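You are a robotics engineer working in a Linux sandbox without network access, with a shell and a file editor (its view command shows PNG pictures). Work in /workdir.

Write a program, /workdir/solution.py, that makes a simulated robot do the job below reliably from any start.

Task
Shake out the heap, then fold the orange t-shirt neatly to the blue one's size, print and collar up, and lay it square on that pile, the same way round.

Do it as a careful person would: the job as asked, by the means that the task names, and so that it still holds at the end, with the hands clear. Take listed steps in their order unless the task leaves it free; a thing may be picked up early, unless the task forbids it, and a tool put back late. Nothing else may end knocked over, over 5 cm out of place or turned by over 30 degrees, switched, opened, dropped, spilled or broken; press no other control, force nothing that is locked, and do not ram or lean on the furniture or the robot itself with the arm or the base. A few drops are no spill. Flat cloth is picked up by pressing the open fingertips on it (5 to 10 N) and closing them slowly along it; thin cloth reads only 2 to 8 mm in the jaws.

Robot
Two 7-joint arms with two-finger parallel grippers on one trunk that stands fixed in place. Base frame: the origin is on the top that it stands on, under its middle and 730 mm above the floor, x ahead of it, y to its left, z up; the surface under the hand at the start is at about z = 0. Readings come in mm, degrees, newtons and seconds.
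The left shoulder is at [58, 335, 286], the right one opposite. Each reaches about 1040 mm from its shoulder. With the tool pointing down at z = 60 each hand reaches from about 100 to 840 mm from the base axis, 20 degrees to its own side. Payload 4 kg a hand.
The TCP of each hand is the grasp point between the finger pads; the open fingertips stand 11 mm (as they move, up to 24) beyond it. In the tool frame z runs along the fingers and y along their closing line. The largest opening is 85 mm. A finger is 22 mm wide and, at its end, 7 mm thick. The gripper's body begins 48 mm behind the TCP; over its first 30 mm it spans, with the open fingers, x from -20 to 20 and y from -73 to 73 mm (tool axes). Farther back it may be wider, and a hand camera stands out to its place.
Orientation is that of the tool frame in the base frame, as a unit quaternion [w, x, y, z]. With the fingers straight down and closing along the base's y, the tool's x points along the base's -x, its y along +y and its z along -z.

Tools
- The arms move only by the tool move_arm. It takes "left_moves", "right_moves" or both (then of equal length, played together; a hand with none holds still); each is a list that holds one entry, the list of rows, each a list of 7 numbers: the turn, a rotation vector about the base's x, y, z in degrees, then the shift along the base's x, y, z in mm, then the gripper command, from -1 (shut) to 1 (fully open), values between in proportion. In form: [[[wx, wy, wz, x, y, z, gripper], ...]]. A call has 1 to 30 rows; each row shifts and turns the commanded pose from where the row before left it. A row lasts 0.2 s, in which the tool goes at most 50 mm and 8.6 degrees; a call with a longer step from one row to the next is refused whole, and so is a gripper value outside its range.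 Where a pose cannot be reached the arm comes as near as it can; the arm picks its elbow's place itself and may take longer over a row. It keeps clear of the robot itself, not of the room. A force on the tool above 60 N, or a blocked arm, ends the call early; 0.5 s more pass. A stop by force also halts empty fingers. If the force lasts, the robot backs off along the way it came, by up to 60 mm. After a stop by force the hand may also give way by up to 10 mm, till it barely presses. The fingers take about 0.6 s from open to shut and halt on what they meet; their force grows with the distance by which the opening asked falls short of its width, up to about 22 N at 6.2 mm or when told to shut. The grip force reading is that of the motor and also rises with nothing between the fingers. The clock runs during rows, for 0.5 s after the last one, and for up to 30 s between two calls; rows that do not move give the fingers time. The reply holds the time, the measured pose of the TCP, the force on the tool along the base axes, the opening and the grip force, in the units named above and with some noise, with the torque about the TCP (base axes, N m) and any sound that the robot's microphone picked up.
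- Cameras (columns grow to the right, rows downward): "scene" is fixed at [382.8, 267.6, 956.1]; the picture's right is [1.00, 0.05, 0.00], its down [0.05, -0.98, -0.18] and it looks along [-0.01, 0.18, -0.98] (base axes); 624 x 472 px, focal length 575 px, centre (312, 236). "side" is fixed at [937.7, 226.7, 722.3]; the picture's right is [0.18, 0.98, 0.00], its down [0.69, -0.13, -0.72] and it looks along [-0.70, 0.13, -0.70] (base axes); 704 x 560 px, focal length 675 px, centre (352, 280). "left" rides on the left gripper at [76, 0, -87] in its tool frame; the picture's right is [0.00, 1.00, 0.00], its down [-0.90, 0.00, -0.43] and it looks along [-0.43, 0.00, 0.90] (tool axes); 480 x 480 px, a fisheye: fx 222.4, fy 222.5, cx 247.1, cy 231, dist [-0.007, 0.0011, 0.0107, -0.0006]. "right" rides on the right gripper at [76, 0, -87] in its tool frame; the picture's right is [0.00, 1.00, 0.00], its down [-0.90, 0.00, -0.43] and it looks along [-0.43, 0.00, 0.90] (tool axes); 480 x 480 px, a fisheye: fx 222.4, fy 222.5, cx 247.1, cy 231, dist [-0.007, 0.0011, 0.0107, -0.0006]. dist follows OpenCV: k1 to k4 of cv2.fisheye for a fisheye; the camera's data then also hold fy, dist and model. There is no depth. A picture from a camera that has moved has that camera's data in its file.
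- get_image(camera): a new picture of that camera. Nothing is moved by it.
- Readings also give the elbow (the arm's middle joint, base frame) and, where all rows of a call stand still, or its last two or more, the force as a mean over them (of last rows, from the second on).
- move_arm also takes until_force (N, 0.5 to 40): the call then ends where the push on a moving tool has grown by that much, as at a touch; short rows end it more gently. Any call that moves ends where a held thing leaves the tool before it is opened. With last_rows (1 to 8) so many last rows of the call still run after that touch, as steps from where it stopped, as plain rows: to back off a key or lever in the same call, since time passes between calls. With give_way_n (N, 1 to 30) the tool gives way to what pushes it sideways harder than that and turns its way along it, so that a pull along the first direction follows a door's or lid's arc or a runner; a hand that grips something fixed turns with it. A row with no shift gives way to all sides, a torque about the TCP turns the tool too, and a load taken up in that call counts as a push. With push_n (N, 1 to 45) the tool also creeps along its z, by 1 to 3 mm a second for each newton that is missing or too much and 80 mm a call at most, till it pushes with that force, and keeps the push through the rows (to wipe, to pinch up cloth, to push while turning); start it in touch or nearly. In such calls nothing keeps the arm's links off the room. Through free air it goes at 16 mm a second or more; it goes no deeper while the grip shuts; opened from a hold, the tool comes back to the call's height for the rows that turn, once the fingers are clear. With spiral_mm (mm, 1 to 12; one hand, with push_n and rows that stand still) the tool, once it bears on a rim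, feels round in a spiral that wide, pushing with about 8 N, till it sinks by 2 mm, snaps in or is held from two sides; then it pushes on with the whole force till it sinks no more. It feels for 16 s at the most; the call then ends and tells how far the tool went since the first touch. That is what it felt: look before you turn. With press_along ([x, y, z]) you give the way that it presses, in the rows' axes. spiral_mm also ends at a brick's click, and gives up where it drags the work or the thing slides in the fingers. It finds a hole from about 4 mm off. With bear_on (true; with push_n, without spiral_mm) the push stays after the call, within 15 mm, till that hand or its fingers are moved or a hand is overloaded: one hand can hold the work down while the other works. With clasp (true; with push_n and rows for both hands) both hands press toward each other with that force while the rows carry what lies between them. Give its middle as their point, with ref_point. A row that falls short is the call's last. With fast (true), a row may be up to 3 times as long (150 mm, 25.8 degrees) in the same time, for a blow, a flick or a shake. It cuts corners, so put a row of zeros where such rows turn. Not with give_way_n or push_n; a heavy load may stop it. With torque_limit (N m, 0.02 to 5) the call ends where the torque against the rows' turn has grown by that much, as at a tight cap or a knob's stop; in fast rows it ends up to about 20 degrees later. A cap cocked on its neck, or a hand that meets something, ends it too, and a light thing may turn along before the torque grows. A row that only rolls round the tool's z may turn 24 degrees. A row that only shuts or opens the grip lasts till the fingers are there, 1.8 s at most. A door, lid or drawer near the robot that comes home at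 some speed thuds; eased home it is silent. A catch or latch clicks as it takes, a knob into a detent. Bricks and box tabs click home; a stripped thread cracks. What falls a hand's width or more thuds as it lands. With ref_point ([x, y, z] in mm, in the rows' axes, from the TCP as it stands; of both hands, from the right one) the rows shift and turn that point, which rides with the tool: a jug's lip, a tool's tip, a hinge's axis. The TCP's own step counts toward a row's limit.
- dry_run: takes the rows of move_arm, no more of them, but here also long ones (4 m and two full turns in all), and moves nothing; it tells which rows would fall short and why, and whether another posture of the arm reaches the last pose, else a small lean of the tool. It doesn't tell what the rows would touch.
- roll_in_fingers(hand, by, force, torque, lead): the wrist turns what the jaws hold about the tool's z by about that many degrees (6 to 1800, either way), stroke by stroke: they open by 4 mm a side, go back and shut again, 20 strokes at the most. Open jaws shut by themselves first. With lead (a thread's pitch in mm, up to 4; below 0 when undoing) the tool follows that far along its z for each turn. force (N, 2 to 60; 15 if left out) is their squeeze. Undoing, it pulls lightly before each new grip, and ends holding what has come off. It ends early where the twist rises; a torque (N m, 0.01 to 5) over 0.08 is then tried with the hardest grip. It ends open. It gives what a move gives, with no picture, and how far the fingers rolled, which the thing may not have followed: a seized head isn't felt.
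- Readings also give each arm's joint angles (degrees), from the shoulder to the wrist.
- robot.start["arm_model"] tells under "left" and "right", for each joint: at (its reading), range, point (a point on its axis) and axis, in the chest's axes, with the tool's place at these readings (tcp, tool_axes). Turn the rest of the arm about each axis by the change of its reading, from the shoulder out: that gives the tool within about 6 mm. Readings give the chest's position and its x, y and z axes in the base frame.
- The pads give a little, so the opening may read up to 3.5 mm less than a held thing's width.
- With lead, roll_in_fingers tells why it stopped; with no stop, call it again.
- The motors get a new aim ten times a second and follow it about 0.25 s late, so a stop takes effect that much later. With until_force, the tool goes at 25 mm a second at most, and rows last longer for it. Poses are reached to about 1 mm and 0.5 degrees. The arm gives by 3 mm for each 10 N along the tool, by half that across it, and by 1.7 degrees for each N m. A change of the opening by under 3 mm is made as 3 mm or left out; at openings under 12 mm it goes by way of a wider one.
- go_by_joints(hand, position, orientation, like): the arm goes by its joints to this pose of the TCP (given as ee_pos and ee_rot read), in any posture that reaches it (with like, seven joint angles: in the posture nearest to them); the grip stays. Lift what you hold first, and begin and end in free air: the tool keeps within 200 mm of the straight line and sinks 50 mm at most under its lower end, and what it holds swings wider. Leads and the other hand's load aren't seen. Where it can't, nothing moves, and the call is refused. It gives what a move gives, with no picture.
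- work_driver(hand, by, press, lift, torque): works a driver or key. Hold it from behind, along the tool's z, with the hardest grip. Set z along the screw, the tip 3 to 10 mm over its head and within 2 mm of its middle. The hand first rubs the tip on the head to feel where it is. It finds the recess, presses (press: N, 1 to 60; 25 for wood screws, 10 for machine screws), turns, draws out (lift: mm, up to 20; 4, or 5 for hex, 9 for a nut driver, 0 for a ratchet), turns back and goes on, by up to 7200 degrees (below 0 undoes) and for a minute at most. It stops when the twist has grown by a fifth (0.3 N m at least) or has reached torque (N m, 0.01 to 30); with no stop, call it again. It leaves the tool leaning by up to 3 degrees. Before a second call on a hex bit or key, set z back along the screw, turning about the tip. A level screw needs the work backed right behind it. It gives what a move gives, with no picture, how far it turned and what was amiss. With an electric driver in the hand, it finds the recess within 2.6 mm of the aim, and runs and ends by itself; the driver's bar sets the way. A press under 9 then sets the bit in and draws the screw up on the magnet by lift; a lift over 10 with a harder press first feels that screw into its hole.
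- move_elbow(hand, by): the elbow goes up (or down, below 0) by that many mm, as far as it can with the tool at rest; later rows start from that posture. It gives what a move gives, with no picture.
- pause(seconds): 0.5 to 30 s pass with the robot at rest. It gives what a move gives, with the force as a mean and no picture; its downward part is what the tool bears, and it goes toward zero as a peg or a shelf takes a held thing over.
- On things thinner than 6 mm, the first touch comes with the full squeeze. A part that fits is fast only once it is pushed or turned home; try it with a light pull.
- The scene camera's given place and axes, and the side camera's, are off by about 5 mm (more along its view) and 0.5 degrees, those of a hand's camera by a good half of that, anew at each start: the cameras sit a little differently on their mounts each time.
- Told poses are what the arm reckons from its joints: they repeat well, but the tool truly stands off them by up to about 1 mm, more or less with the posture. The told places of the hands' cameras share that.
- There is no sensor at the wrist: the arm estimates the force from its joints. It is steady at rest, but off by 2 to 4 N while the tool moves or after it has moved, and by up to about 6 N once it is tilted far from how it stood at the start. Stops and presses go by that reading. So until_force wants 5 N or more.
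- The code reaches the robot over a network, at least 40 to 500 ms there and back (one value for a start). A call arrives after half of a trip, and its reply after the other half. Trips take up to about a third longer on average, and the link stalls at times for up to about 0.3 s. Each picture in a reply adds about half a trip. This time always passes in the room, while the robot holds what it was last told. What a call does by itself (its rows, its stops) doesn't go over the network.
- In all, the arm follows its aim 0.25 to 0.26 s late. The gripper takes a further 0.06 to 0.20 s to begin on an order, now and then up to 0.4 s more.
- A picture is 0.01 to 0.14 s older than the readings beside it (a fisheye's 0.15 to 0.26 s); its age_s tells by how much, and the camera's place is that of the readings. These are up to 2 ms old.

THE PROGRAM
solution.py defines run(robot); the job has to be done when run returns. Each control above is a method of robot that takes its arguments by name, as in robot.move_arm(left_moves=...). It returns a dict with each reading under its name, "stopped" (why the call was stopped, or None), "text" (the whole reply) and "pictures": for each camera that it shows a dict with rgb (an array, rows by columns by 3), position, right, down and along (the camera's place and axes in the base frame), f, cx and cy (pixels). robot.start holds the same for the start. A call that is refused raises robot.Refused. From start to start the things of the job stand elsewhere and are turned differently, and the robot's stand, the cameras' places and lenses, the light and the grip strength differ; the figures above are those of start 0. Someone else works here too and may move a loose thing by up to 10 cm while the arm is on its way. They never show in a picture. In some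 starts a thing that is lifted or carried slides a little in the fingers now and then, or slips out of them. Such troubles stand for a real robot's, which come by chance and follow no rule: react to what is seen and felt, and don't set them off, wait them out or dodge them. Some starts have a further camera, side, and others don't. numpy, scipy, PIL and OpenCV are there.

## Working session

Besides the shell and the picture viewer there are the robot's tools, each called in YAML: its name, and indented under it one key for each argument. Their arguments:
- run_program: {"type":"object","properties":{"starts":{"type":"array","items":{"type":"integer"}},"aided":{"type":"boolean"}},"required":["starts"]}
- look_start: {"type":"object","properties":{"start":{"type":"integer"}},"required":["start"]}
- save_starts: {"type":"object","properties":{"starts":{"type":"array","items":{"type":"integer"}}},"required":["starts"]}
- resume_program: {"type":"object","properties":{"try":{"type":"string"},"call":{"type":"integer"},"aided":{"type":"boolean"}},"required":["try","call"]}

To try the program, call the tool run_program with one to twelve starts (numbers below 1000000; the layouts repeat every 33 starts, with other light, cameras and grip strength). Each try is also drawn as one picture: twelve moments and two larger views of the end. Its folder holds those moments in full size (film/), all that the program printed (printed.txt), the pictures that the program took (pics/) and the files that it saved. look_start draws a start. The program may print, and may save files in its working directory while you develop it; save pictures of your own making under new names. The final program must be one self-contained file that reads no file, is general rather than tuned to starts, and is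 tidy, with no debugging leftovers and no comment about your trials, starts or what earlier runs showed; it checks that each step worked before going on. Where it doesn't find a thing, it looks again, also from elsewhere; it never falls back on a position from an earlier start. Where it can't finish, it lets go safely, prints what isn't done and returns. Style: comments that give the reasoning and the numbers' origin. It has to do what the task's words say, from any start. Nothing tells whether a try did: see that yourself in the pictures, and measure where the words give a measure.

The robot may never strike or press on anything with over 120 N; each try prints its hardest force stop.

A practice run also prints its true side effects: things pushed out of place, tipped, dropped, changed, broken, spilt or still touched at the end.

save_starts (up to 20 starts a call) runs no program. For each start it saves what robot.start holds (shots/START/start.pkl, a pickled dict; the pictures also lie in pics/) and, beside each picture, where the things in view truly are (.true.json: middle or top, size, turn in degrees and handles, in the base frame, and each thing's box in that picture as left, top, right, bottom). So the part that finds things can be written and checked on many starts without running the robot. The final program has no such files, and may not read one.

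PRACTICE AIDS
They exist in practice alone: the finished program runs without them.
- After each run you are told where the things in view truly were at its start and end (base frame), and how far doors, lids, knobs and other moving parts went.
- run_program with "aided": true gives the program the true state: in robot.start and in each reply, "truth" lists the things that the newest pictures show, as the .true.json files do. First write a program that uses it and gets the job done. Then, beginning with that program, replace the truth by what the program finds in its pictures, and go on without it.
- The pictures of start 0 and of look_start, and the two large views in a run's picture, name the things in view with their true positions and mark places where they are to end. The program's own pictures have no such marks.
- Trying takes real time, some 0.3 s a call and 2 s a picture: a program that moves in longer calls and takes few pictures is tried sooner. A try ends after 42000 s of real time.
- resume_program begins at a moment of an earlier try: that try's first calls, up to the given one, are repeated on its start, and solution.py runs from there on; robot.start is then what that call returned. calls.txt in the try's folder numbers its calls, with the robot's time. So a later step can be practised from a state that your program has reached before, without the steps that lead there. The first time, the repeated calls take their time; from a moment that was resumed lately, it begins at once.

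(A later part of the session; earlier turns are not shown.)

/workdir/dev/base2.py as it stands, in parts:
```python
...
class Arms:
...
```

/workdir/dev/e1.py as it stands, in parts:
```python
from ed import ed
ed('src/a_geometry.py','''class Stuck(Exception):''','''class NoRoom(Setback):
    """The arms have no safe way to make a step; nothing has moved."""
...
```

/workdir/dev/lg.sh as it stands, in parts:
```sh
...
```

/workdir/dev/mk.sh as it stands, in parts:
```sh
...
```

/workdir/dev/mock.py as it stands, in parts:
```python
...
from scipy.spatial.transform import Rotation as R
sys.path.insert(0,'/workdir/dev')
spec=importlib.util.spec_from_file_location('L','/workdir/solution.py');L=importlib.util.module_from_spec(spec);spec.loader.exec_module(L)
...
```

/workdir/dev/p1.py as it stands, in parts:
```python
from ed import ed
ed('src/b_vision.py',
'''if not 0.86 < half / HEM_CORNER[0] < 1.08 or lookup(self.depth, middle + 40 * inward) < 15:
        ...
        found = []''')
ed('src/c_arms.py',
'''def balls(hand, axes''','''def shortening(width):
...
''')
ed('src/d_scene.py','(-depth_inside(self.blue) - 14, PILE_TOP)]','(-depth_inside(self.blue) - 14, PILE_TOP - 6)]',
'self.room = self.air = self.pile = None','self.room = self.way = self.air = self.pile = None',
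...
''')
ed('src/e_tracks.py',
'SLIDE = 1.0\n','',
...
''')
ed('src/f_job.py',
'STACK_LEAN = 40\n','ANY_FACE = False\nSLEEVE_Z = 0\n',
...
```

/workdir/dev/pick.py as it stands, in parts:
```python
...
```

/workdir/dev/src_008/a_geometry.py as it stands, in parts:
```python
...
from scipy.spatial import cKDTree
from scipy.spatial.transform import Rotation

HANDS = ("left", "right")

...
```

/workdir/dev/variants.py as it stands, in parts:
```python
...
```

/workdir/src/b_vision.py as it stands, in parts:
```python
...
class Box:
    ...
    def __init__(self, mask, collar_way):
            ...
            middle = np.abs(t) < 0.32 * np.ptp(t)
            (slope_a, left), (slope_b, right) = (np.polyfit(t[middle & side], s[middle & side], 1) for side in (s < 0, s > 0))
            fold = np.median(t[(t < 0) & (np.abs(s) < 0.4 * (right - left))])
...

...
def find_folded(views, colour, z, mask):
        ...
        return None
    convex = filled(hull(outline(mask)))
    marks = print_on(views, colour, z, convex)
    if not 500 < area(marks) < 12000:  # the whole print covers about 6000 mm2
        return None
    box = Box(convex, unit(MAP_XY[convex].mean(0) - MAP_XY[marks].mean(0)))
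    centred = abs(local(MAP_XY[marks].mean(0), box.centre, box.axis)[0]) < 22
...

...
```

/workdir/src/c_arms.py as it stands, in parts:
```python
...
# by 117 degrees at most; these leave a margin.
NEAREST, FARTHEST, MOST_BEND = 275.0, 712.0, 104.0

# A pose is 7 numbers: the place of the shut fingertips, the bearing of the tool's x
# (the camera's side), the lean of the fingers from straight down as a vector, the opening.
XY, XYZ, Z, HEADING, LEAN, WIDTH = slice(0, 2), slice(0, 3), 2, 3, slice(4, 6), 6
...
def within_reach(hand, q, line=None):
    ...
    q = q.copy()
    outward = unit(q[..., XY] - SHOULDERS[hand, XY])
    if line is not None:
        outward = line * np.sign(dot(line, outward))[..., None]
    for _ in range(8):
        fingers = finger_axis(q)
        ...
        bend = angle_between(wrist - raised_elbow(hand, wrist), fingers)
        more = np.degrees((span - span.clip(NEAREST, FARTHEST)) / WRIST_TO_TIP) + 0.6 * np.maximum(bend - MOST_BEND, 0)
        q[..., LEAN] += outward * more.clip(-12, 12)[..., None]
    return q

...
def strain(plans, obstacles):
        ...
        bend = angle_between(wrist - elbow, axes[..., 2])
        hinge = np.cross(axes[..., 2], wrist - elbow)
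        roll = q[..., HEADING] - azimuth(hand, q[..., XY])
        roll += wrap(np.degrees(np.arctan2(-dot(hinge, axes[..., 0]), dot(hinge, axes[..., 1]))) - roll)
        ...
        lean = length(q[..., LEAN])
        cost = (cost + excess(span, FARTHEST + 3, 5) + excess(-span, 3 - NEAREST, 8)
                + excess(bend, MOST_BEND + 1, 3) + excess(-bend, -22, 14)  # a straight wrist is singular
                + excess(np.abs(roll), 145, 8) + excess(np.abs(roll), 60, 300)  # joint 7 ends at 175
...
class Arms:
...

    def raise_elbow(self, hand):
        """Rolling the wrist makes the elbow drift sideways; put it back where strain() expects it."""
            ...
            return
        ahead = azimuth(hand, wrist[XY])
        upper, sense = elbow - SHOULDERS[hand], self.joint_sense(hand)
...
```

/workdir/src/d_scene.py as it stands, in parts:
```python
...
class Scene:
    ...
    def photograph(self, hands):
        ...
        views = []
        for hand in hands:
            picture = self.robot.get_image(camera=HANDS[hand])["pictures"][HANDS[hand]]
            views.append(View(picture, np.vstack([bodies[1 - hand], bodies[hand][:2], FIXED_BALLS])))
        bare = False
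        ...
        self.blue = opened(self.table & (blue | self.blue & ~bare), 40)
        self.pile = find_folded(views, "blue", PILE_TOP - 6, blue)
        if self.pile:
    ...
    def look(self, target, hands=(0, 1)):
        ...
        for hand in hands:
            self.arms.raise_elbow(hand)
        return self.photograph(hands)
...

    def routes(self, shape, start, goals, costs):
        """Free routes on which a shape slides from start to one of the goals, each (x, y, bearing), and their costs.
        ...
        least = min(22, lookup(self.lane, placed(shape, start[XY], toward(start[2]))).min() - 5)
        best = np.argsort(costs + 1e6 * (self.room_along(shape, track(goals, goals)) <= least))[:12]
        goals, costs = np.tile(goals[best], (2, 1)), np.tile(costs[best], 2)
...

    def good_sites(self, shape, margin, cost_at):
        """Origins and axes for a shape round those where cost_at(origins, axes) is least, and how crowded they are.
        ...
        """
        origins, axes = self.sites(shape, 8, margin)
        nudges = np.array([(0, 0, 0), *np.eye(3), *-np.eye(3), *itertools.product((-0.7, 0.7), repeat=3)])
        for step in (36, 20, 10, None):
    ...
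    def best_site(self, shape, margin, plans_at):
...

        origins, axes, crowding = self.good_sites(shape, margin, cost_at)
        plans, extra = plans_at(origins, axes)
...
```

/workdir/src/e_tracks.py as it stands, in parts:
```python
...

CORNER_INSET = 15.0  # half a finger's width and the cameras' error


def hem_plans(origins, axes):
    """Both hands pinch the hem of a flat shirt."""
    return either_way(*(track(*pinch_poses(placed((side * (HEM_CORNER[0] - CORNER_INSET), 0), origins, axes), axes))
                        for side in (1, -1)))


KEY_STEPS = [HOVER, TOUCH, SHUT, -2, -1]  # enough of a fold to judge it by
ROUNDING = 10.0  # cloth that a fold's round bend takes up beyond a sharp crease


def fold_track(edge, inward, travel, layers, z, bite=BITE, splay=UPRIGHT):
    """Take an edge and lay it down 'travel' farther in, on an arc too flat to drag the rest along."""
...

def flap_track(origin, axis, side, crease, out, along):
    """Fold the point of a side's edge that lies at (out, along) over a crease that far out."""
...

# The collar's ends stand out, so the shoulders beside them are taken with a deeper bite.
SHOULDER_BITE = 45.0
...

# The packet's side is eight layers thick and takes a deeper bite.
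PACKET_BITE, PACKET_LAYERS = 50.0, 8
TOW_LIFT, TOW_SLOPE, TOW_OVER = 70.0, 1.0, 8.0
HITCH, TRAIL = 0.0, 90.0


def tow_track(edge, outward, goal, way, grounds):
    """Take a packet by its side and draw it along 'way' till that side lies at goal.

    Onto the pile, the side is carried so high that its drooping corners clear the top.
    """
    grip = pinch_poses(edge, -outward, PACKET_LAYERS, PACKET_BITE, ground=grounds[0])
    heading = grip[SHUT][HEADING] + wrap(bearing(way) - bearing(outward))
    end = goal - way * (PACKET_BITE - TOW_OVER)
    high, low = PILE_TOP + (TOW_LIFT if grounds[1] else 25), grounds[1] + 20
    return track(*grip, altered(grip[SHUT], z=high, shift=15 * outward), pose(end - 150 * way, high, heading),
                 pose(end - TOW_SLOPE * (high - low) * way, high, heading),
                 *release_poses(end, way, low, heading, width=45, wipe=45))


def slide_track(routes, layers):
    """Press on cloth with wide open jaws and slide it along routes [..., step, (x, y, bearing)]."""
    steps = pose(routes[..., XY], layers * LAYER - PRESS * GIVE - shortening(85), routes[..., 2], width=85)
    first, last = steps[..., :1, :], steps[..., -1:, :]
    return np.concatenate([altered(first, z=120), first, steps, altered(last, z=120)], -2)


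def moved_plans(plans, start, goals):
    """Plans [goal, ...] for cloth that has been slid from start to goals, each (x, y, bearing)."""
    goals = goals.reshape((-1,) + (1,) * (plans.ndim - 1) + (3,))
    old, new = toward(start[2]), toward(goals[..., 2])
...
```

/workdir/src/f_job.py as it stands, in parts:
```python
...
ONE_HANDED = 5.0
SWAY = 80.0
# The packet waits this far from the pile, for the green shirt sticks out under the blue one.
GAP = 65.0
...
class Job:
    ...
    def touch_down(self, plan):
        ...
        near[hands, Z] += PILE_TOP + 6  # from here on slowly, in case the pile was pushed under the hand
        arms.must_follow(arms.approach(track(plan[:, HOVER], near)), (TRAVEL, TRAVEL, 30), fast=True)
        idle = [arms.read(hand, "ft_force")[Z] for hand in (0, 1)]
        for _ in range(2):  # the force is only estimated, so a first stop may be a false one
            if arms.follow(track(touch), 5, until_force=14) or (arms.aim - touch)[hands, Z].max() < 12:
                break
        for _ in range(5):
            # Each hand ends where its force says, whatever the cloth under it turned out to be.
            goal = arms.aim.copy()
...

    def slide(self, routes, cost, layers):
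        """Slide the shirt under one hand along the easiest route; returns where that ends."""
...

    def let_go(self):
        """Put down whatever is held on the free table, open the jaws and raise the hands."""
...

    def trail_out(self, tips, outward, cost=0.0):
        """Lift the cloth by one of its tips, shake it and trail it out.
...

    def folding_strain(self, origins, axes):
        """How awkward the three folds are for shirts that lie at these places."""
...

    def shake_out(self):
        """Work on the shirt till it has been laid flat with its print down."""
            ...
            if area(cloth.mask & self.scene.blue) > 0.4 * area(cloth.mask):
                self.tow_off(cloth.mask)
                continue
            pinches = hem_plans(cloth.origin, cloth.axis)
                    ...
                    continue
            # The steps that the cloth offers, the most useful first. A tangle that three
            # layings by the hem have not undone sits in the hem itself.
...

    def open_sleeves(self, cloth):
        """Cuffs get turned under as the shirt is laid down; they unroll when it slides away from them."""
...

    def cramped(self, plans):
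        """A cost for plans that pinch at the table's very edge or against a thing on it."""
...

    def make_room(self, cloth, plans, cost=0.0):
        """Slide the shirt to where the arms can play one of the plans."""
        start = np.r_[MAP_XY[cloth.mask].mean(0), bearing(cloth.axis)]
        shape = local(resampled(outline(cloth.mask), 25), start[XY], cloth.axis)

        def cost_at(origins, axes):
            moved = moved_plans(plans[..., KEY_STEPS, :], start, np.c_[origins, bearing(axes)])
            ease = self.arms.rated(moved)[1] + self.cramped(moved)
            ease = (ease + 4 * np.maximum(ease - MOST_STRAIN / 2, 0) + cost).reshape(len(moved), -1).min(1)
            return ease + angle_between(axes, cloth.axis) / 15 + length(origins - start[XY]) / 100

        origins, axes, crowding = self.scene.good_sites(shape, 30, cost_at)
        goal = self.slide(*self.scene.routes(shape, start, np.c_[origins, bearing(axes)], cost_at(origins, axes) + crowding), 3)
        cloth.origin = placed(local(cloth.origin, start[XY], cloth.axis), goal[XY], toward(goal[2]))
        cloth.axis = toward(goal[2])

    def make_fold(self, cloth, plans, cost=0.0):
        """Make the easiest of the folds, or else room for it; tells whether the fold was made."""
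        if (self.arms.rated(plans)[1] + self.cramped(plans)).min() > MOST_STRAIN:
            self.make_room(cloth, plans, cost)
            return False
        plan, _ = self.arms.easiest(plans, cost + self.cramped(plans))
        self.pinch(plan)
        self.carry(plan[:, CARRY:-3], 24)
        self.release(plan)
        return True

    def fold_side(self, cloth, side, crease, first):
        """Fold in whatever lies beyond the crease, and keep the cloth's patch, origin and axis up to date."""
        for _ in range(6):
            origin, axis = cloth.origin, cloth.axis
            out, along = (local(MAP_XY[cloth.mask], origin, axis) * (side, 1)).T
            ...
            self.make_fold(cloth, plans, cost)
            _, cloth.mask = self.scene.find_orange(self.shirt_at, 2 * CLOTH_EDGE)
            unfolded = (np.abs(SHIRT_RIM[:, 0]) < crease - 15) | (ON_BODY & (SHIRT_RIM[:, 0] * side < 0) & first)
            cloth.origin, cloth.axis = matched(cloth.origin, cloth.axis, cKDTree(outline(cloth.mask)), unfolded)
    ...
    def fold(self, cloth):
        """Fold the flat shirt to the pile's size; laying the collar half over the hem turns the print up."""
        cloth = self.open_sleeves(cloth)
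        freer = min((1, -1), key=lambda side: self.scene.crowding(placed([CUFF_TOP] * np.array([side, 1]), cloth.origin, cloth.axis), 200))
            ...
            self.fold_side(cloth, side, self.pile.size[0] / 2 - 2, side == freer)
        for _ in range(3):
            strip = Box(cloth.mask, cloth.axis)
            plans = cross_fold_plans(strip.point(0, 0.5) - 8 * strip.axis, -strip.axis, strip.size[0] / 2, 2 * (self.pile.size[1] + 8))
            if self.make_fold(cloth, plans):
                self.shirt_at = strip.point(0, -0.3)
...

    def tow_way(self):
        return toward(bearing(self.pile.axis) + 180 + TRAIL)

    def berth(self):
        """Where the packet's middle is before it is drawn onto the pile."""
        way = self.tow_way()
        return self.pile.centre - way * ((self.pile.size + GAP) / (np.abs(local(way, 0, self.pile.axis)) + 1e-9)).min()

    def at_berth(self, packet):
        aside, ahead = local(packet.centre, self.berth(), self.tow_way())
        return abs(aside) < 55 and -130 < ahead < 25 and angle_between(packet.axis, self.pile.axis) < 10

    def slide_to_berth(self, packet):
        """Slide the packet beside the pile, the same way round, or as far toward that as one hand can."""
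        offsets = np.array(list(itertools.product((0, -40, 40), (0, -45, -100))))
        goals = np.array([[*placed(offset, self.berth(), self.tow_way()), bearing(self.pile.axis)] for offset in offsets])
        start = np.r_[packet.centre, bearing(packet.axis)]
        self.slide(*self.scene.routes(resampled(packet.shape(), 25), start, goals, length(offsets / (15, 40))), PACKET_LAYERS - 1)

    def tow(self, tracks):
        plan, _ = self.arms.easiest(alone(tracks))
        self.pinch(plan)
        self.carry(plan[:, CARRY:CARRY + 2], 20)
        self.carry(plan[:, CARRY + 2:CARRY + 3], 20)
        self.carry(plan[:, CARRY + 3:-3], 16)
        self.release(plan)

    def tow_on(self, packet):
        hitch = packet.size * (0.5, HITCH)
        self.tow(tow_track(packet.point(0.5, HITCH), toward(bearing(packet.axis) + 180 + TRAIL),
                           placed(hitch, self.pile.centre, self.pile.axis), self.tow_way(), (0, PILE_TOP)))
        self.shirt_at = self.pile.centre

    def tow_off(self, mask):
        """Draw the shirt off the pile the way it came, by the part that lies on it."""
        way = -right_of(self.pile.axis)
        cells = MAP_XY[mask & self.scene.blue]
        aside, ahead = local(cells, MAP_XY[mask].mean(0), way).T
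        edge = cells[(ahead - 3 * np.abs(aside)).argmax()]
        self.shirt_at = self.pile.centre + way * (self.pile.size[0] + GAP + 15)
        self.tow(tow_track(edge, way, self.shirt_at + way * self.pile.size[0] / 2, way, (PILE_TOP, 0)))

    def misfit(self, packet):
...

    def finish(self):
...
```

```bash
cd /workdir && cp -r src dev/src_009 && cat dev/ed.py build.sh && cat > /tmp/e.py <<'E'
import sys;sys.path.insert(0,'/workdir/dev')
from ed import ed
ed('src/c_arms.py',
'''NEAREST, FARTHEST, MOST_BEND = 275.0, 712.0, 104.0
''','''NEAREST, FARTHEST, MOST_BEND = 275.0, 712.0, 104.0
# Nearer than this to the upright through the shoulder, the wrist makes the elbow swing round.
OVERHEAD = 60.0
''',
'''    outward = unit(q[..., XY] - SHOULDERS[hand, XY])
    if line is not None:
        outward = line * np.sign(dot(line, outward))[..., None]
''','''    outward = unit(q[..., XY] - SHOULDERS[hand, XY])
    line = outward if line is None else line * np.sign(dot(line, outward))[..., None]
''',
'''        more = np.degrees((span - span.clip(NEAREST, FARTHEST)) / WRIST_TO_TIP) + 0.6 * np.maximum(bend - MOST_BEND, 0)
        q[..., LEAN] += outward * more.clip(-12, 12)[..., None]
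''','''        ahead = dot(wrist[..., XY] - SHOULDERS[hand, XY], outward)
        easing = np.minimum(0.6 * (bend - MOST_BEND), np.degrees((ahead - OVERHEAD) / WRIST_TO_TIP)).clip(0)
        more = np.degrees((span - span.clip(NEAREST, FARTHEST)) / WRIST_TO_TIP) + easing
        q[..., LEAN] += line * more.clip(-12, 12)[..., None]
''',
'''        hinge = np.cross(axes[..., 2], wrist - elbow)
''','''        ahead = dot(wrist[..., XY] - SHOULDERS[hand, XY], toward(azimuth(hand, q[..., XY])))
        hinge = np.cross(axes[..., 2], wrist - elbow)
''',
'''excess(-span, 3 - NEAREST, 8)
''','''excess(-span, 3 - NEAREST, 8) + excess(OVERHEAD - ahead, -50, 20)
''',
('    def raise_elbow(self, hand):','        ahead = azimuth(hand, wrist[XY])'),
'''    def twisted(self, hand):
        """How far the joints along the upper arm and the forearm have wound up."""
        joints = np.abs(self.read(hand, "joint angles"))
        return max(joints[2], joints[4] - 30)

    def settle(self, hand, q):
        """Rolling the wrist makes the elbow drift sideways; take up a pose the way strain() expects it."""
        q = within_reach(hand, q)
        axes, wrist, elbow = posture(hand, q)
        if max(length(self.read(hand, "elbow") - elbow), length((self.aim[hand] - q)[XYZ]), self.twisted(hand)) < 45:
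            return
''')
ed('src/d_scene.py','self.arms.raise_elbow(hand)','self.arms.settle(hand, plan[hand, -1])',
'''        self.pile = find_folded(views, "blue", PILE_TOP - 6, blue)''',
'''        self.pile = find_folded(views, "blue", PILE_TOP - 6, filled(hull(outline(blue)))) if blue.any() else None''',
('    def routes(self, shape, start, goals, costs):','        best = np.argsort(costs + 1e6'),
'''    def least_room(self, shape, start):
        """The room that a sliding shape has to keep, unless it has less to begin with."""
        return min(22, lookup(self.lane, placed(shape, start[XY], toward(start[2]))).min() - 5)

    def routes(self, shape, start, goals, costs):
        """Free routes on which a shape slides from start to one of the goals, each (x, y, bearing), and their costs.

        A route may also end at its corner, since one hand can't always go the whole way.
        """
        least = self.least_room(shape, start)
''',
'''    def good_sites(self, shape, margin, cost_at):''','''    def good_sites(self, shape, margin, cost_at, origins, axes):''',
'''        origins, axes = self.sites(shape, 8, margin)
''','',
'self.good_sites(shape, margin, cost_at)','self.good_sites(shape, margin, cost_at, *self.sites(shape, 8, margin))')
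ed('src/b_vision.py',
'''            (slope_a, left), (slope_b, right) = (np.polyfit(t[middle & side], s[middle & side], 1) for side in (s < 0, s > 0))''',
'''            (slope_a, left), (slope_b, right) = (siegelslopes(s[middle & side], t[middle & side]) for side in (s < 0, s > 0))''',
'''    convex = filled(hull(outline(mask)))
    marks = print_on(views, colour, z, convex)''','''    marks = print_on(views, colour, z, mask)''',
'''    box = Box(convex, unit(MAP_XY[convex].mean(0) - MAP_XY[marks].mean(0)))''','''    box = Box(mask, unit(MAP_XY[mask].mean(0) - MAP_XY[marks].mean(0)))''')
ed('src/a_geometry.py','from scipy.spatial.transform import Rotation\n','from scipy.spatial.transform import Rotation\nfrom scipy.stats import siegelslopes\n')
E
python /tmp/e.py && grep -n "def settle" -A22 src/c_arms.py; grep -n "def routes" -A10 src/d_scene.py
```

```text
def ed(p,*pairs):
    p='/workdir/'+p;s=open(p).read()
    for a,b in zip(pairs[::2],pairs[1::2]):
        if isinstance(a,tuple):
            i=s.index(a[0]);j=s.index(a[1],i) if a[1] else len(s);s=s[:i]+b+s[j:]
        else:
            assert a in s,a;s=s.replace(a,b)
    open(p,'w').write(s)
cd /workdir; cat src/[a-f]_*.py > dev/lib.py
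if [ "$1" = final ]; then cp dev/lib.py solution.py; else cat dev/lib.py dev/exp.py dev/tail.py dev/variants.py > solution.py; fi
352:    def settle(self, hand, q):
353-        """Rolling the wrist makes the elbow drift sideways; take up a pose the way strain() expects it."""
354-        q = within_reach(hand, q)
355-        axes, wrist, elbow = posture(hand, q)
356-        if max(length(self.read(hand, "elbow") - elbow), length((self.aim[hand] - q)[XYZ]), self.twisted(hand)) < 45:
357-            return
358-        ahead = azimuth(hand, wrist[XY])
359-        upper, sense = elbow - SHOULDERS[hand], self.joint_sense(hand)
360-        like = [sense * ahead, np.degrees(np.arctan2(upper[XY] @ toward(ahead), upper[Z])), 0,
361-                angle_between(upper, wrist - elbow), 0, angle_between(wrist - elbow, axes[:, 2]),
362-                sense * (q[HEADING] - ahead)]
363-        try:
364-            self.reading = self.robot.go_by_joints(
365-                hand=HANDS[hand], position=(q[XYZ] - TIP * axes[:, 2]).tolist(),
366-                orientation=np.roll(orientation(q).as_quat()[0], 1).tolist(), like=[float(a) for a in like])
367-        except self.robot.Refused:
368-            return
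369-        self.aim[hand, :WIDTH] = self.measured(hand)[:WIDTH]
370-
371-
128:    def routes(self, shape, start, goals, costs):
129-        """Free routes on which a shape slides from start to one of the goals, each (x, y, bearing), and their costs.
130-
131-        A route may also end at its corner, since one hand can't always go the whole way.
132-        """
133-        least = self.least_room(shape, start)
134-        best = np.argsort(costs + 1e6 * (self.room_along(shape, track(goals, goals)) <= least))[:12]
135-        goals, costs = np.tile(goals[best], (2, 1)), np.tile(costs[best], 2)
136-        goals[:, 2] = start[2] + (goals[:, 2] - start[2]) % 360 - np.repeat((0, 360), len(best))
137-        detours = np.vstack([[0, 0], *(radius * toward(np.arange(0, 360, 45)) for radius in (60, 130, 220))])
138-        corners = np.array([start + (goals - start) * (along, along, turned) + [*detour, 0]
```

```bash
cd /workdir && sh dev/lg.sh 009 28 200 226 '#q' | cut -c1-175; cd dev; OMP_NUM_THREADS=1 python pick.py 009 3 600 260 28:209:230
```

```text
201 pinch.touch_down [11] t 543.5 | [249,376] z70.4 F[2,0,1] w44.9 | [400,-491] z383.8 F[0,1,0] w44.9 
    #T [[253,6,18],[85,121,2],[264,435,16],[430,284,15]] [434,396,2] {'top_z': 45.0, 'lies_open': 0.73}
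202 pinch.touch_down [10] t 546.4 | [250,377] z26.7 F[2,0,5] w45.2 | [400,-491] z384.0 F[0,1,1] w44.9 stopped in row 10 (left hand):  changed by as much as was asked; the
    #T [[253,6,18],[85,121,2],[262,434,17],[430,284,15]] [434,396,2] {'top_z': 45.0, 'lies_open': 0.73}
203 make_fold.pinch [6] t 548.7 | [266,365] z28.3 F[0,2,5] w7.2 | [400,-490] z383.9 F[0,0,1] w44.9 
    #T [[253,6,18],[85,121,2],[271,417,17],[430,284,15]] [434,396,2] {'top_z': 45.0, 'lies_open': 0.69}
204 make_fold.carry [7] t 550.7 | [319,321] z50.9 F[0,1,1] w7.2 | [400,-490] z383.9 F[0,0,0] w44.9 
    #T [[250,8,18],[90,141,2],[330,374,52],[430,284,15]] [434,396,2] {'top_z': 70.0, 'lies_open': 0.59}
205 make_fold.release [11] t 553.4 | [362,293] z141.9 F[0,0,-2] w45.2 | [400,-490] z383.9 F[0,0,0] w44.9 
    #T [[250,8,18],[92,144,2],[376,353,36],[430,284,15]] [434,396,2] {'top_z': 45.0, 'lies_open': 0.58}
206 find_orange.look [8] t 556.5 | [258,250] z401.9 F[2,0,-1] w45.2 | [343,56] z398.8 F[0,0,0] w44.9 
    #T [[250,8,18],[92,144,2],[376,353,36],[430,284,15]] [434,396,2] {'top_z': 45.0, 'lies_open': 0.58}
207 raise_elbow.go_by_joints left[22,-14,0,101,0,93,0] t 559.4 | [258,251] z403.0 F[0,1,0] w45.2 | [344,56] z398.7 F[0,0,0] w44.9 
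    #T [[250,8,18],[92,144,2],[376,353,36],[430,284,15]] [434,396,2] {'top_z': 45.0, 'lies_open': 0.58}
plan fold_side [3,0] 2/7
210 pinch.touch_down [9] t 563.4 | [400,490] z384.2 F[0,0,0] w45.2 | [230,264] z69.8 F[2,0,1] w44.9 
    #T [[250,8,18],[92,144,2],[376,353,36],[430,284,15]] [434,396,2] {'top_z': 45.0, 'lies_open': 0.58}
211 pinch.touch_down [10] t 565.9 | [400,490] z384.2 F[0,0,0] w45.2 | [231,265] z24.2 F[1,0,7] w45.2 
    #T [[250,9,18],[92,145,2],[376,352,37],[430,284,15]] [434,396,2] {'top_z': 45.0, 'lies_open': 0.58}
212 make_fold.pinch [6] t 567.7 | [400,490] z384.2 F[0,0,0] w45.2 | [247,255] z27.0 F[-2,0,5] w5.2 
    #T [[248,11,17],[99,156,2],[375,350,36],[430,284,15]] [434,396,2] {'top_z': 45.0, 'lies_open': 0.55}
213 make_fold.carry [4] t 569.1 | [400,490] z384.2 F[0,0,0] w45.2 | [246,254] z46.8 F[-1,1,2] w5.2 
    #T [[247,13,16],[102,162,2],[374,348,37],[430,284,15]] [434,396,2] {'top_z': 49.0, 'lies_open': 0.54}
214 make_fold.release [11] t 572.6 | [400,490] z384.2 F[0,0,0] w45.2 | [290,226] z135.9 F[0,0,1] w45.2 
    #T [[247,12,16],[107,168,2],[375,348,37],[430,284,15]] [434,396,2] {'top_z': 47.0, 'lies_open': 0.54}
215 find_orange.look [4] t 574.2 | [259,251] z403.2 F[0,0,0] w45.2 | [342,58] z398.4 F[1,0,1] w45.2 
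    #T [[247,12,16],[107,168,2],[375,348,37],[430,284,15]] [434,396,2] {'top_z': 47.0, 'lies_open': 0.54}
plan fold_side [1,0] 9/9
218 pinch.touch_down [9] t 578.2 | [400,491] z384.7 F[0,0,0] w45.2 | [137,177] z70.6 F[0,0,0] w45.2 
    #T [[247,12,16],[107,168,2],[375,348,37],[430,284,15]] [434,396,2] {'top_z': 47.0, 'lies_open': 0.54}
219 pinch.touch_down [10] t 580.7 | [400,491] z384.7 F[0,0,0] w45.2 | [137,177] z23.4 F[2,0,3] w45.6 
    #T [[247,12,16],[106,168,2],[375,348,37],[430,284,15]] [434,396,2] {'top_z': 47.0, 'lies_open': 0.54}
220 pinch.touch_down [1] t 581.5 | [400,491] z384.7 F[0,0,0] w45.2 | [137,177] z23.2 F[1,0,4] w45.6 
    #T [[247,12,16],[107,168,2],[375,348,37],[430,284,15]] [434,396,2] {'top_z': 47.0, 'lies_open': 0.54}
221 make_fold.pinch [6] t 583.8 | [400,491] z384.7 F[0,0,0] w45.2 | [154,168] z26.2 F[-1,1,8] w3.6 
    #T [[246,13,17],[137,160,3],[375,348,37],[430,284,15]] [434,396,2] {'top_z': 47.0, 'lies_open': 0.53}
222 make_fold.carry [8] t 585.9 | [400,491] z384.7 F[0,0,0] w45.2 | [223,127] z46.0 F[0,0,1] w3.6 
    #T [[247,12,16],[206,119,23],[374,348,37],[430,284,15]] [434,396,2] {'top_z': 45.0, 'lies_open': 0.5}
223 make_fold.release [11] t 589.5 | [400,491] z384.7 F[0,-1,0] w45.2 | [267,101] z134.4 F[0,0,1] w45.6 
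    #T [[247,12,16],[220,92,20],[375,348,37],[430,284,15]] [434,396,2] {'top_z': 45.0, 'lies_open': 0.5}
224 find_orange.look [4] t 591.7 | [260,252] z404.1 F[2,0,0] w45.2 | [342,58] z397.1 F[-1,1,1] w45.6 
    #T [[247,12,16],[220,92,20],[375,348,37],[430,284,15]] [434,396,2] {'top_z': 45.0, 'lies_open': 0.5}
box 226 [333,222] 57 [176,414] out 16 full 0.97
plan make_room [0,0] 1/66
```

View /workdir/dev/m.png

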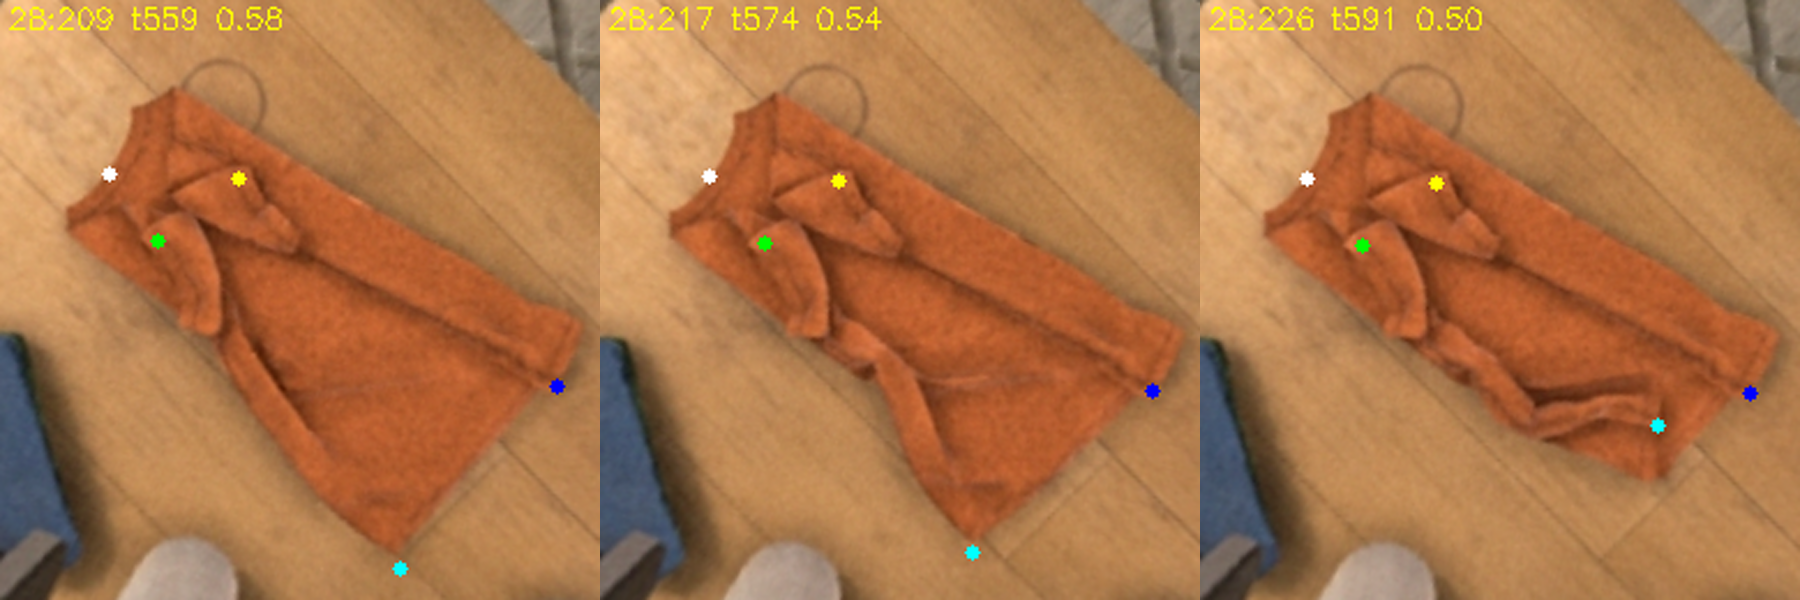

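```bash
cd /workdir && cat > /tmp/e.py <<'E'
import sys;sys.path.insert(0,'/workdir/dev')
from ed import ed
ed('src/d_scene.py','''        for hand in hands:
            self.arms.settle(hand, plan[hand, -1])''','''        for hand in hands:
            if not self.arms.reading["stopped"]:
                self.arms.settle(hand, plan[hand, -1])''')
ed('src/e_tracks.py',
('CORNER_INSET = 15.0','KEY_STEPS ='),
'''CORNER_INSET = 15.0  # half a finger's width and the cameras' error
# A hem corner can be pinched along the shirt, aslant or from the side: the direction in degrees
# toward the other corner, and where the jaws shut, as (toward the other corner, into the shirt).
HEM_SKEWS = np.array([0, 45, 90, -45])
HEM_GRIPS = np.array([(CORNER_INSET, BITE), (26, 26), (BITE, CORNER_INSET), (18, 26)])


def hem_tracks(corner, other, inward):
    frame = np.array([unit(other - corner), inward])
    ways = toward(90 - HEM_SKEWS) @ frame
    return track(*pinch_poses(corner + HEM_GRIPS @ frame - BITE * ways, ways))


''',
('def flap_track(',"# The collar's ends stand out"),
'''def flap_track(origin, axis, side, half_width, point, home):
    """Fold a point (out, along) of a side's edge to the mirror image of its home, where it first lay.

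    The hem end is made narrower, so that the collar end covers it after the last fold.
    """
    at_hem = point[1] < ARMPIT[1] / 2
    crease = half_width - (10 if at_hem else 4)
    move = np.subtract((2 * crease + ROUNDING - home[0], home[1]), point)
    return fold_track(placed(np.multiply(point, (side, 1)), origin, axis), placed(unit(move) * (side, 1), 0, axis),
                      length(move), 2, 22 if at_hem else 28)


''',
("# The packet's side is eight layers","def moved_plans"),
'''# The packet's side is eight layers thick and takes a deeper bite.
PACKET_BITE, PACKET_LAYERS = 50.0, 8
TOW_LIFT, TOW_SLOPE, TOW_OVER, TOW_LEAN = 100.0, 0.8, 8.0, 30.0


def tow_track(edge, outward, goal, way, lean):
    """Take a packet by its side and draw it along 'way' onto the pile, till that side lies at goal.

    The side is carried so high that only the packet's far edge brushes the pile.
    """
    grip = pinch_poses(edge, -outward, PACKET_LAYERS, PACKET_BITE)
    before = grip[SHUT][HEADING]
    heading = before + wrap(bearing(way) - bearing(outward))
    end = goal - way * (PACKET_BITE - TOW_OVER)
    high, low = PILE_TOP + TOW_LIFT, PILE_TOP + 20
    return track(*grip, pose(grip[SHUT][XY] + 15 * outward, high, before, -lean * outward),
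                 pose(end - 150 * way, high, heading, -lean * way),
                 pose(end - TOW_SLOPE * (high - low) * way, high, heading, -lean * way),
                 *release_poses(end, way, low, heading, width=45, wipe=45))


def slide_track(routes, layers, at=(0, 0)):
    """Press with wide open jaws on a point of the cloth and slide that along routes [..., step, (x, y, bearing)]."""
    steps = pose(placed(at, routes[..., XY], toward(routes[..., 2])), layers * LAYER - PRESS * GIVE - shortening(85),
                 routes[..., 2], width=85)
    first, last = steps[..., :1, :], steps[..., -1:, :]
    return np.concatenate([altered(first, z=120), first, steps, altered(last, z=120)], -2)


''')
ed('src/f_job.py','SWAY = 80.0\n','',
'''        arms.must_follow(arms.approach(track(plan[:, HOVER], near)), (TRAVEL, TRAVEL, 30), fast=True)
''','''        arms.must_follow(arms.approach(track(plan[:, HOVER], near)), (TRAVEL, TRAVEL, 30), fast=True)
        if max(map(arms.twisted, hands)) > 70:  # such an arm would run into its joints' ends later on
            arms.must_follow(plan[:, [HOVER]])
            for hand in hands:
                arms.settle(hand, altered(plan[hand, HOVER], z=200))
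            arms.must_follow(track(plan[:, HOVER], near), 30)
''',
('    def slide(self, routes, cost, layers):','    def let_go(self):'),
'''    def slide(self, plans, routes, cost):
        """Slide the shirt by the easiest of plans [hands, route]; returns where its route ends."""
        plan, (_, route) = self.arms.easiest(plans, cost)
        plan[:, CARRY:-1, Z] += self.touch_down(plan)[:, None]
        self.arms.must_follow(plan[:, CARRY:], [20] * (len(routes[route]) - 1) + [45])
        self.shirt_at = routes[route, -1, XY]
        return routes[route, -1]

''',
'''    def trail_out(self, tips, outward, cost=0.0):''','''    def lift_off_pile(self, mask):
        """Take the shirt where both fingers stand on top of the pile, so that they don't push it."""
        middle = MAP_XY.reshape(-1, 2)[depth_inside(mask & self.scene.blue).argmax()]
        ways = toward(np.arange(0, 180, 30))
        self.pinch(self.arms.easiest(alone(track(*pinch_poses(middle - 12 * ways, ways, 1, ground=PILE_TOP + 3))))[0])
        self.carry(track(altered(self.arms.aim, z=PARKED[:, Z])))
        self.let_go()

    def trail_out(self, tips, outward, cost=0.0):''',
('    def folding_strain(self, origins, axes):','    def shake_out(self):'),
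'''    def least_strain(self, plans):
        """The strain of the easiest of plans [choice, site] at each site."""
        return (self.arms.rated(plans[..., KEY_STEPS, :])[1] + self.cramped(plans)).min(0)

    def side_strain(self, origins, axes, side):
        hem, cuff = (flap_track(origins, axes, side, self.pile.size[0] / 2, point, point)
                     for point in ((HEM_CORNER[0] + 10, 10), CUFF_TOP))
        in_turn = np.maximum(self.least_strain(alone(hem)), self.least_strain(alone(cuff)))
        return np.minimum(self.least_strain(either_way(hem, cuff)), in_turn + ONE_HANDED)

    def folding_strain(self, origins, axes):
        """How awkward the three folds are for shirts that lie at these places.

        The stiffer the folds have made the shirt, the better it slides to where
        there is room; so the strain of the later ones counts less.
        """
        def eased(cost, scale):
            return scale * np.log1p(cost / scale)

        first, second = np.sort([self.side_strain(origins, axes, side) for side in (1, -1)], 0)
        last = self.least_strain(cross_fold_plans(origins + axes * NAPE[1], -axes, *self.pile.size * (0.48, 2)))
        return eased(2 * first, 25) + eased(second, 3) + eased(last, 3)

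    def lay_by_hem(self, corners, inward, print_up):
        """Take the hem by its corners and lay the shirt flat, print down, where it can be folded."""
        holds = []
        for left, right in (corners, corners[::-1]):
            pinches = both(0, hem_tracks(left, right, inward)[:, None], hem_tracks(right, left, inward))
            cost = self.arms.rated(pinches)[1] + np.add.outer(np.abs(HEM_SKEWS), np.abs(HEM_SKEWS)) / 15
            skews = np.unravel_index(cost.argmin(), cost.shape)
            # The same face stays up if each hand keeps to its side of the shirt's axis.
            side = np.sign((left - right) @ right_of(inward)) * (-1 if print_up else 1)
            holds.append((pinches[skews], side, 2 * HEM_CORNER[0] - HEM_GRIPS[skews, 0].sum()))

        def plans_at(origins, axes):
            plans = [pair_plans(grips, origins + axes * BITE, -axes, side * right_of(axes), span, HANG_BY_HEM, wipe)
                     for wipe in (WIPE, 15) for grips, side, span in holds]
            hanging = [placed([(side * CUFF_LOW[0], SHIRT_LENGTH + DRAG)], origins[:, None], axes[:, None]) for side in (1, -1)]
            return np.array(plans), np.add.outer((0, 0, 5, 5), self.folding_strain(origins, axes) + self.scene.snagging(*hanging))

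        shape = covering(SHIRT)
        margin = np.interp(np.abs(shape[:, 0]), (ARMPIT[0], CUFF_LOW[0], CUFF_TOP[0]), (20, -10, -50))
        plan, axis = self.scene.best_site(shape, margin, plans_at)
        self.lay_out(plan, -axis, length(plan[0, HANGING, XY] - plan[1, HANGING, XY]))
        return None, axis

''',
('''                self.tow_off(cloth.mask)
''','''            # The steps that the cloth offers'''),'''                self.lift_off_pile(cloth.mask)
                continue
''',
('    def open_sleeves(self, cloth):','    def cramped(self'),'',
('    def make_room(self, cloth, plans, cost=0.0):','    def make_fold('),
'''    def make_room(self, cloth, plans, cost=0.0):
        """Slide the shirt, as little as will do, to where the arms can play one of the plans."""
        middle = (0, SHIRT_LENGTH / 2)
        start = np.r_[placed(middle, cloth.origin, cloth.axis), bearing(cloth.axis)]
        shape = local(resampled(outline(cloth.mask), 25), start[XY], cloth.axis)

        def routes_to(origins, axes):
            moves = np.c_[origins - start[XY], wrap(bearing(axes) - start[2])]
            return start + moves[:, None] * np.linspace(0, 1, 5)[:, None]

        def cost_at(origins, axes):
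            routes = routes_to(origins, axes)
            moved = moved_plans(plans[..., KEY_STEPS, :], start, routes[:, -1])
            ease = self.arms.rated(moved)[1] + self.cramped(moved)
            ease = (ease + 4 * np.maximum(ease - MOST_STRAIN / 2, 0) + cost).reshape(len(moved), -1).min(1)
            blocked = excess(self.scene.least_room(shape, start) - self.scene.room_along(shape, routes), 0, 2)
            return ease + blocked + length((routes[:, -1] - start) / (40, 40, 12))

        shifts = np.vstack([[0, 0], *(radius * toward(np.arange(0, 360, 45)) for radius in (50, 120, 220))])
        turns = (0, -25, 25, -55, 55, -90, 90)
        origins, axes, crowding = self.scene.good_sites(shape, 15, cost_at, start[XY] + np.tile(shifts, (len(turns), 1)),
                                                        toward(start[2] + np.repeat(turns, len(shifts))))
        routes = routes_to(origins, axes)
        # Under one hand the cloth buckles much sooner than under two.
        slides = np.concatenate([either_way(*(slide_track(routes, 3, (0, along)) for along in (-110, 110))),
                                 alone(slide_track(routes, 3))])
        goal = self.slide(slides, routes, np.add.outer((0, 0, 15, 15), cost_at(origins, axes) + crowding))
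        cloth.axis = toward(goal[2])
        cloth.origin = goal[XY] - placed(middle, 0, cloth.axis)

''',
('    def fold_side(self','            _, cloth.mask = self.scene.find_orange(self.shirt_at, 2 * CLOTH_EDGE)\n            unfolded'),
'''    def fold_side(self, cloth, side, first):
        """Fold in whatever lies beyond the pile's width, and keep the cloth's patch, origin and axis up to date."""
        crease = self.pile.size[0] / 2
        hem_home = None
        for _ in range(6):
            cells = local(MAP_XY[cloth.mask], cloth.origin, cloth.axis) * (side, 1)
            out, along = cells.T
            hem = (out > crease + 22) & (along < 100)
            # With the hem still out, a folded sleeve leaves the side lying aslant.
            sleeve = (out > crease + (50 if hem.any() else 25)) & (along > ARMPIT[1] - 20)
            points = []
            if sleeve.any():
                tip = along[sleeve & (out > out[sleeve].max() - 25)].mean()
                points.append(2 * [(np.percentile(out[np.abs(along - tip) < 10], 99.5), tip)])
            if hem.any():
                corner = along[hem][(out - along)[hem].argmax()] + CORNER_INSET
                point = (np.percentile(out[np.abs(along - corner) < 10], 99.5), corner)
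                hem_home = hem_home or point
                points.append([point, hem_home])
            if not points:
                return
            tracks = [flap_track(cloth.origin, cloth.axis, side, crease, *pair) for pair in points]
            plans = np.concatenate([alone(tracks[0]), *(either_way(tracks[0], other) for other in tracks[1:])])
            self.make_fold(cloth, plans, ONE_HANDED * (np.arange(len(plans)) < 2))
''',
('        cloth = self.open_sleeves(cloth)','        for _ in range(3):\n            strip'),
'''        freer = min((1, -1), key=lambda side: self.side_strain(cloth.origin, cloth.axis, side))
        for side in (freer, -freer):
            self.fold_side(cloth, side, side == freer)
''',
('    def tow_way(self):','    def finish(self):'),
'''    def berth(self):
        """Where the packet's middle is before it is drawn onto the pile."""
        return placed((-self.pile.size[0] - GAP, 0), self.pile.centre, self.pile.axis)

    def at_berth(self, packet):
        nearer, aside = local(packet.centre, self.berth(), self.pile.axis)
        return abs(aside) < 55 and -130 < nearer < 25 and angle_between(packet.axis, self.pile.axis) < 12

    def slide_to_berth(self, packet):
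        """Slide the packet beside the pile, the same way round, or as far toward that as one hand can."""
        offsets = np.array(list(itertools.product((0, -45, -100), (0, -40, 40))))
        goals = np.array([[*placed(offset, self.berth(), self.pile.axis), bearing(self.pile.axis)] for offset in offsets])
        start = np.r_[packet.centre, bearing(packet.axis)]
        routes, cost = self.scene.routes(resampled(packet.shape(), 25), start, goals, length(offsets / (40, 15)))
        self.slide(alone(slide_track(routes, PACKET_LAYERS - 1)), routes, cost)

    def tow_on(self, packet):
        # The fold end is the heavier one, so the packet hangs straight from a little nearer to it.
        hitch = packet.size * (0.5, -0.035)
        leans = np.array([1, 0.5, 0]) * TOW_LEAN
        tracks = tow_track(placed(hitch, packet.centre, packet.axis), right_of(packet.axis),
                           placed(hitch, self.pile.centre, self.pile.axis), right_of(self.pile.axis), leans[:, None])
        plan, _ = self.arms.easiest(alone(tracks), -leans / 8)
        self.pinch(plan)
        self.carry(plan[:, CARRY:CARRY + 2], 20)
        self.carry(plan[:, CARRY + 2:CARRY + 3], 20)
        self.carry(plan[:, CARRY + 3:-3], 16)
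        self.release(plan)
        self.shirt_at = self.pile.centre

    def misfit(self, packet):
        """How far the packet's corners lie from the pile's edges."""
        return np.abs(local(packet.corners(), self.pile.centre, self.pile.axis) - self.pile.shape()).max()

    def stack(self):
        for _ in range(5):
            packet = self.find_packet()
            self.pile = self.scene.find_pile()
            if self.at_berth(packet):
                break
            self.slide_to_berth(packet)
        else:
            raise Setback("the folded shirt does not get to the pile")
        self.tow_on(packet)
        if self.misfit(self.find_packet(PILE_TOP)) > 23:
            raise Setback("the folded shirt does not lie square on the pile")

''',
'''            strip = Box(cloth.mask, cloth.axis)
''','''            strip = Box(cloth.mask, cloth.axis)
            cloth.origin, cloth.axis = strip.point(0, -0.5), strip.axis
''')
E
python /tmp/e.py && cat > dev/exp.py <<'E'


# ======================= experiments (development only) =======================
LENIENT=False
_fp=Job.find_packet
def fp(self,ground=0.):
    try: return _fp(self,ground)
    except Setback:
        if not LENIENT: raise
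        v,m=self.scene.find_orange(self.shirt_at,ground+12);c=filled(hull(outline(m)));k=print_on(v,'orange',ground+12,c)
        if area(k)<300 or area(c)>62000: raise
        return Box(c,unit(MAP_XY[c].mean(0)-MAP_XY[k].mean(0)))
Job.find_packet=fp
_mf=Job.misfit
def mf(self,p):
    r=_mf(self,p);say('MISFIT %.0f'%r);return min(r,22) if LENIENT else r
Job.misfit=mf
E
echo 'VARIANTS={};CAP=400;SNAP=False' > dev/variants.py; sh build.sh; time sh dev/mk.sh "[0,1,2,5,6,7,12,15,20,28,30,9]"
```

```text
1 0 (45, 465, 760) t185 cpu30 lay_b:6/24 fold_:5/10 make_:1/7 OK
1 1 (45, 365, 858) t189 cpu31 lay_b:2/19 fold_:8/13 make_:2/9 OK
1 2 (45, 465, 862) t175 cpu25 lay_b:3/11 fold_:2/7 OK
1 5 (0, 415, 812) t200 cpu38 lay_b:1/12 make_:1/2 make_:1/2 make_:1/6 OK
1 6 (-45, 365, 875) t174 cpu25 lay_b:1/11 OK
1 7 (0, 415, 614) t179 cpu31 lay_b:1/11 make_:1/9 OK
1 9 (0, 415, 806) t170 cpu26 OK
1 12 (45, 365, 762) t186 cpu29 lay_b:1/36 make_:1/2 fold:8/8* slide:1/7 OK
1 15 (-45, 365, 756) t189 cpu29 lay_b:4/24 fold_:2/7 make_:9/23 slide:1/16 OK
1 20 (0, 415, 612) t180 cpu32 lay_b:1/12 make_:1/15 fold:7/7* OK
1 28 (45, 365, 753) t188 cpu29 lay_b:4/37 make_:1/2 fold:8/8* slide:0/8 OK
1 30 (45, 465, 709) t186 cpu30 lay_b:6/24 fold_:5/10 make_:1/6 OK
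real	3m4.145s
user	5m47.230s
sys	0m5.862s
```

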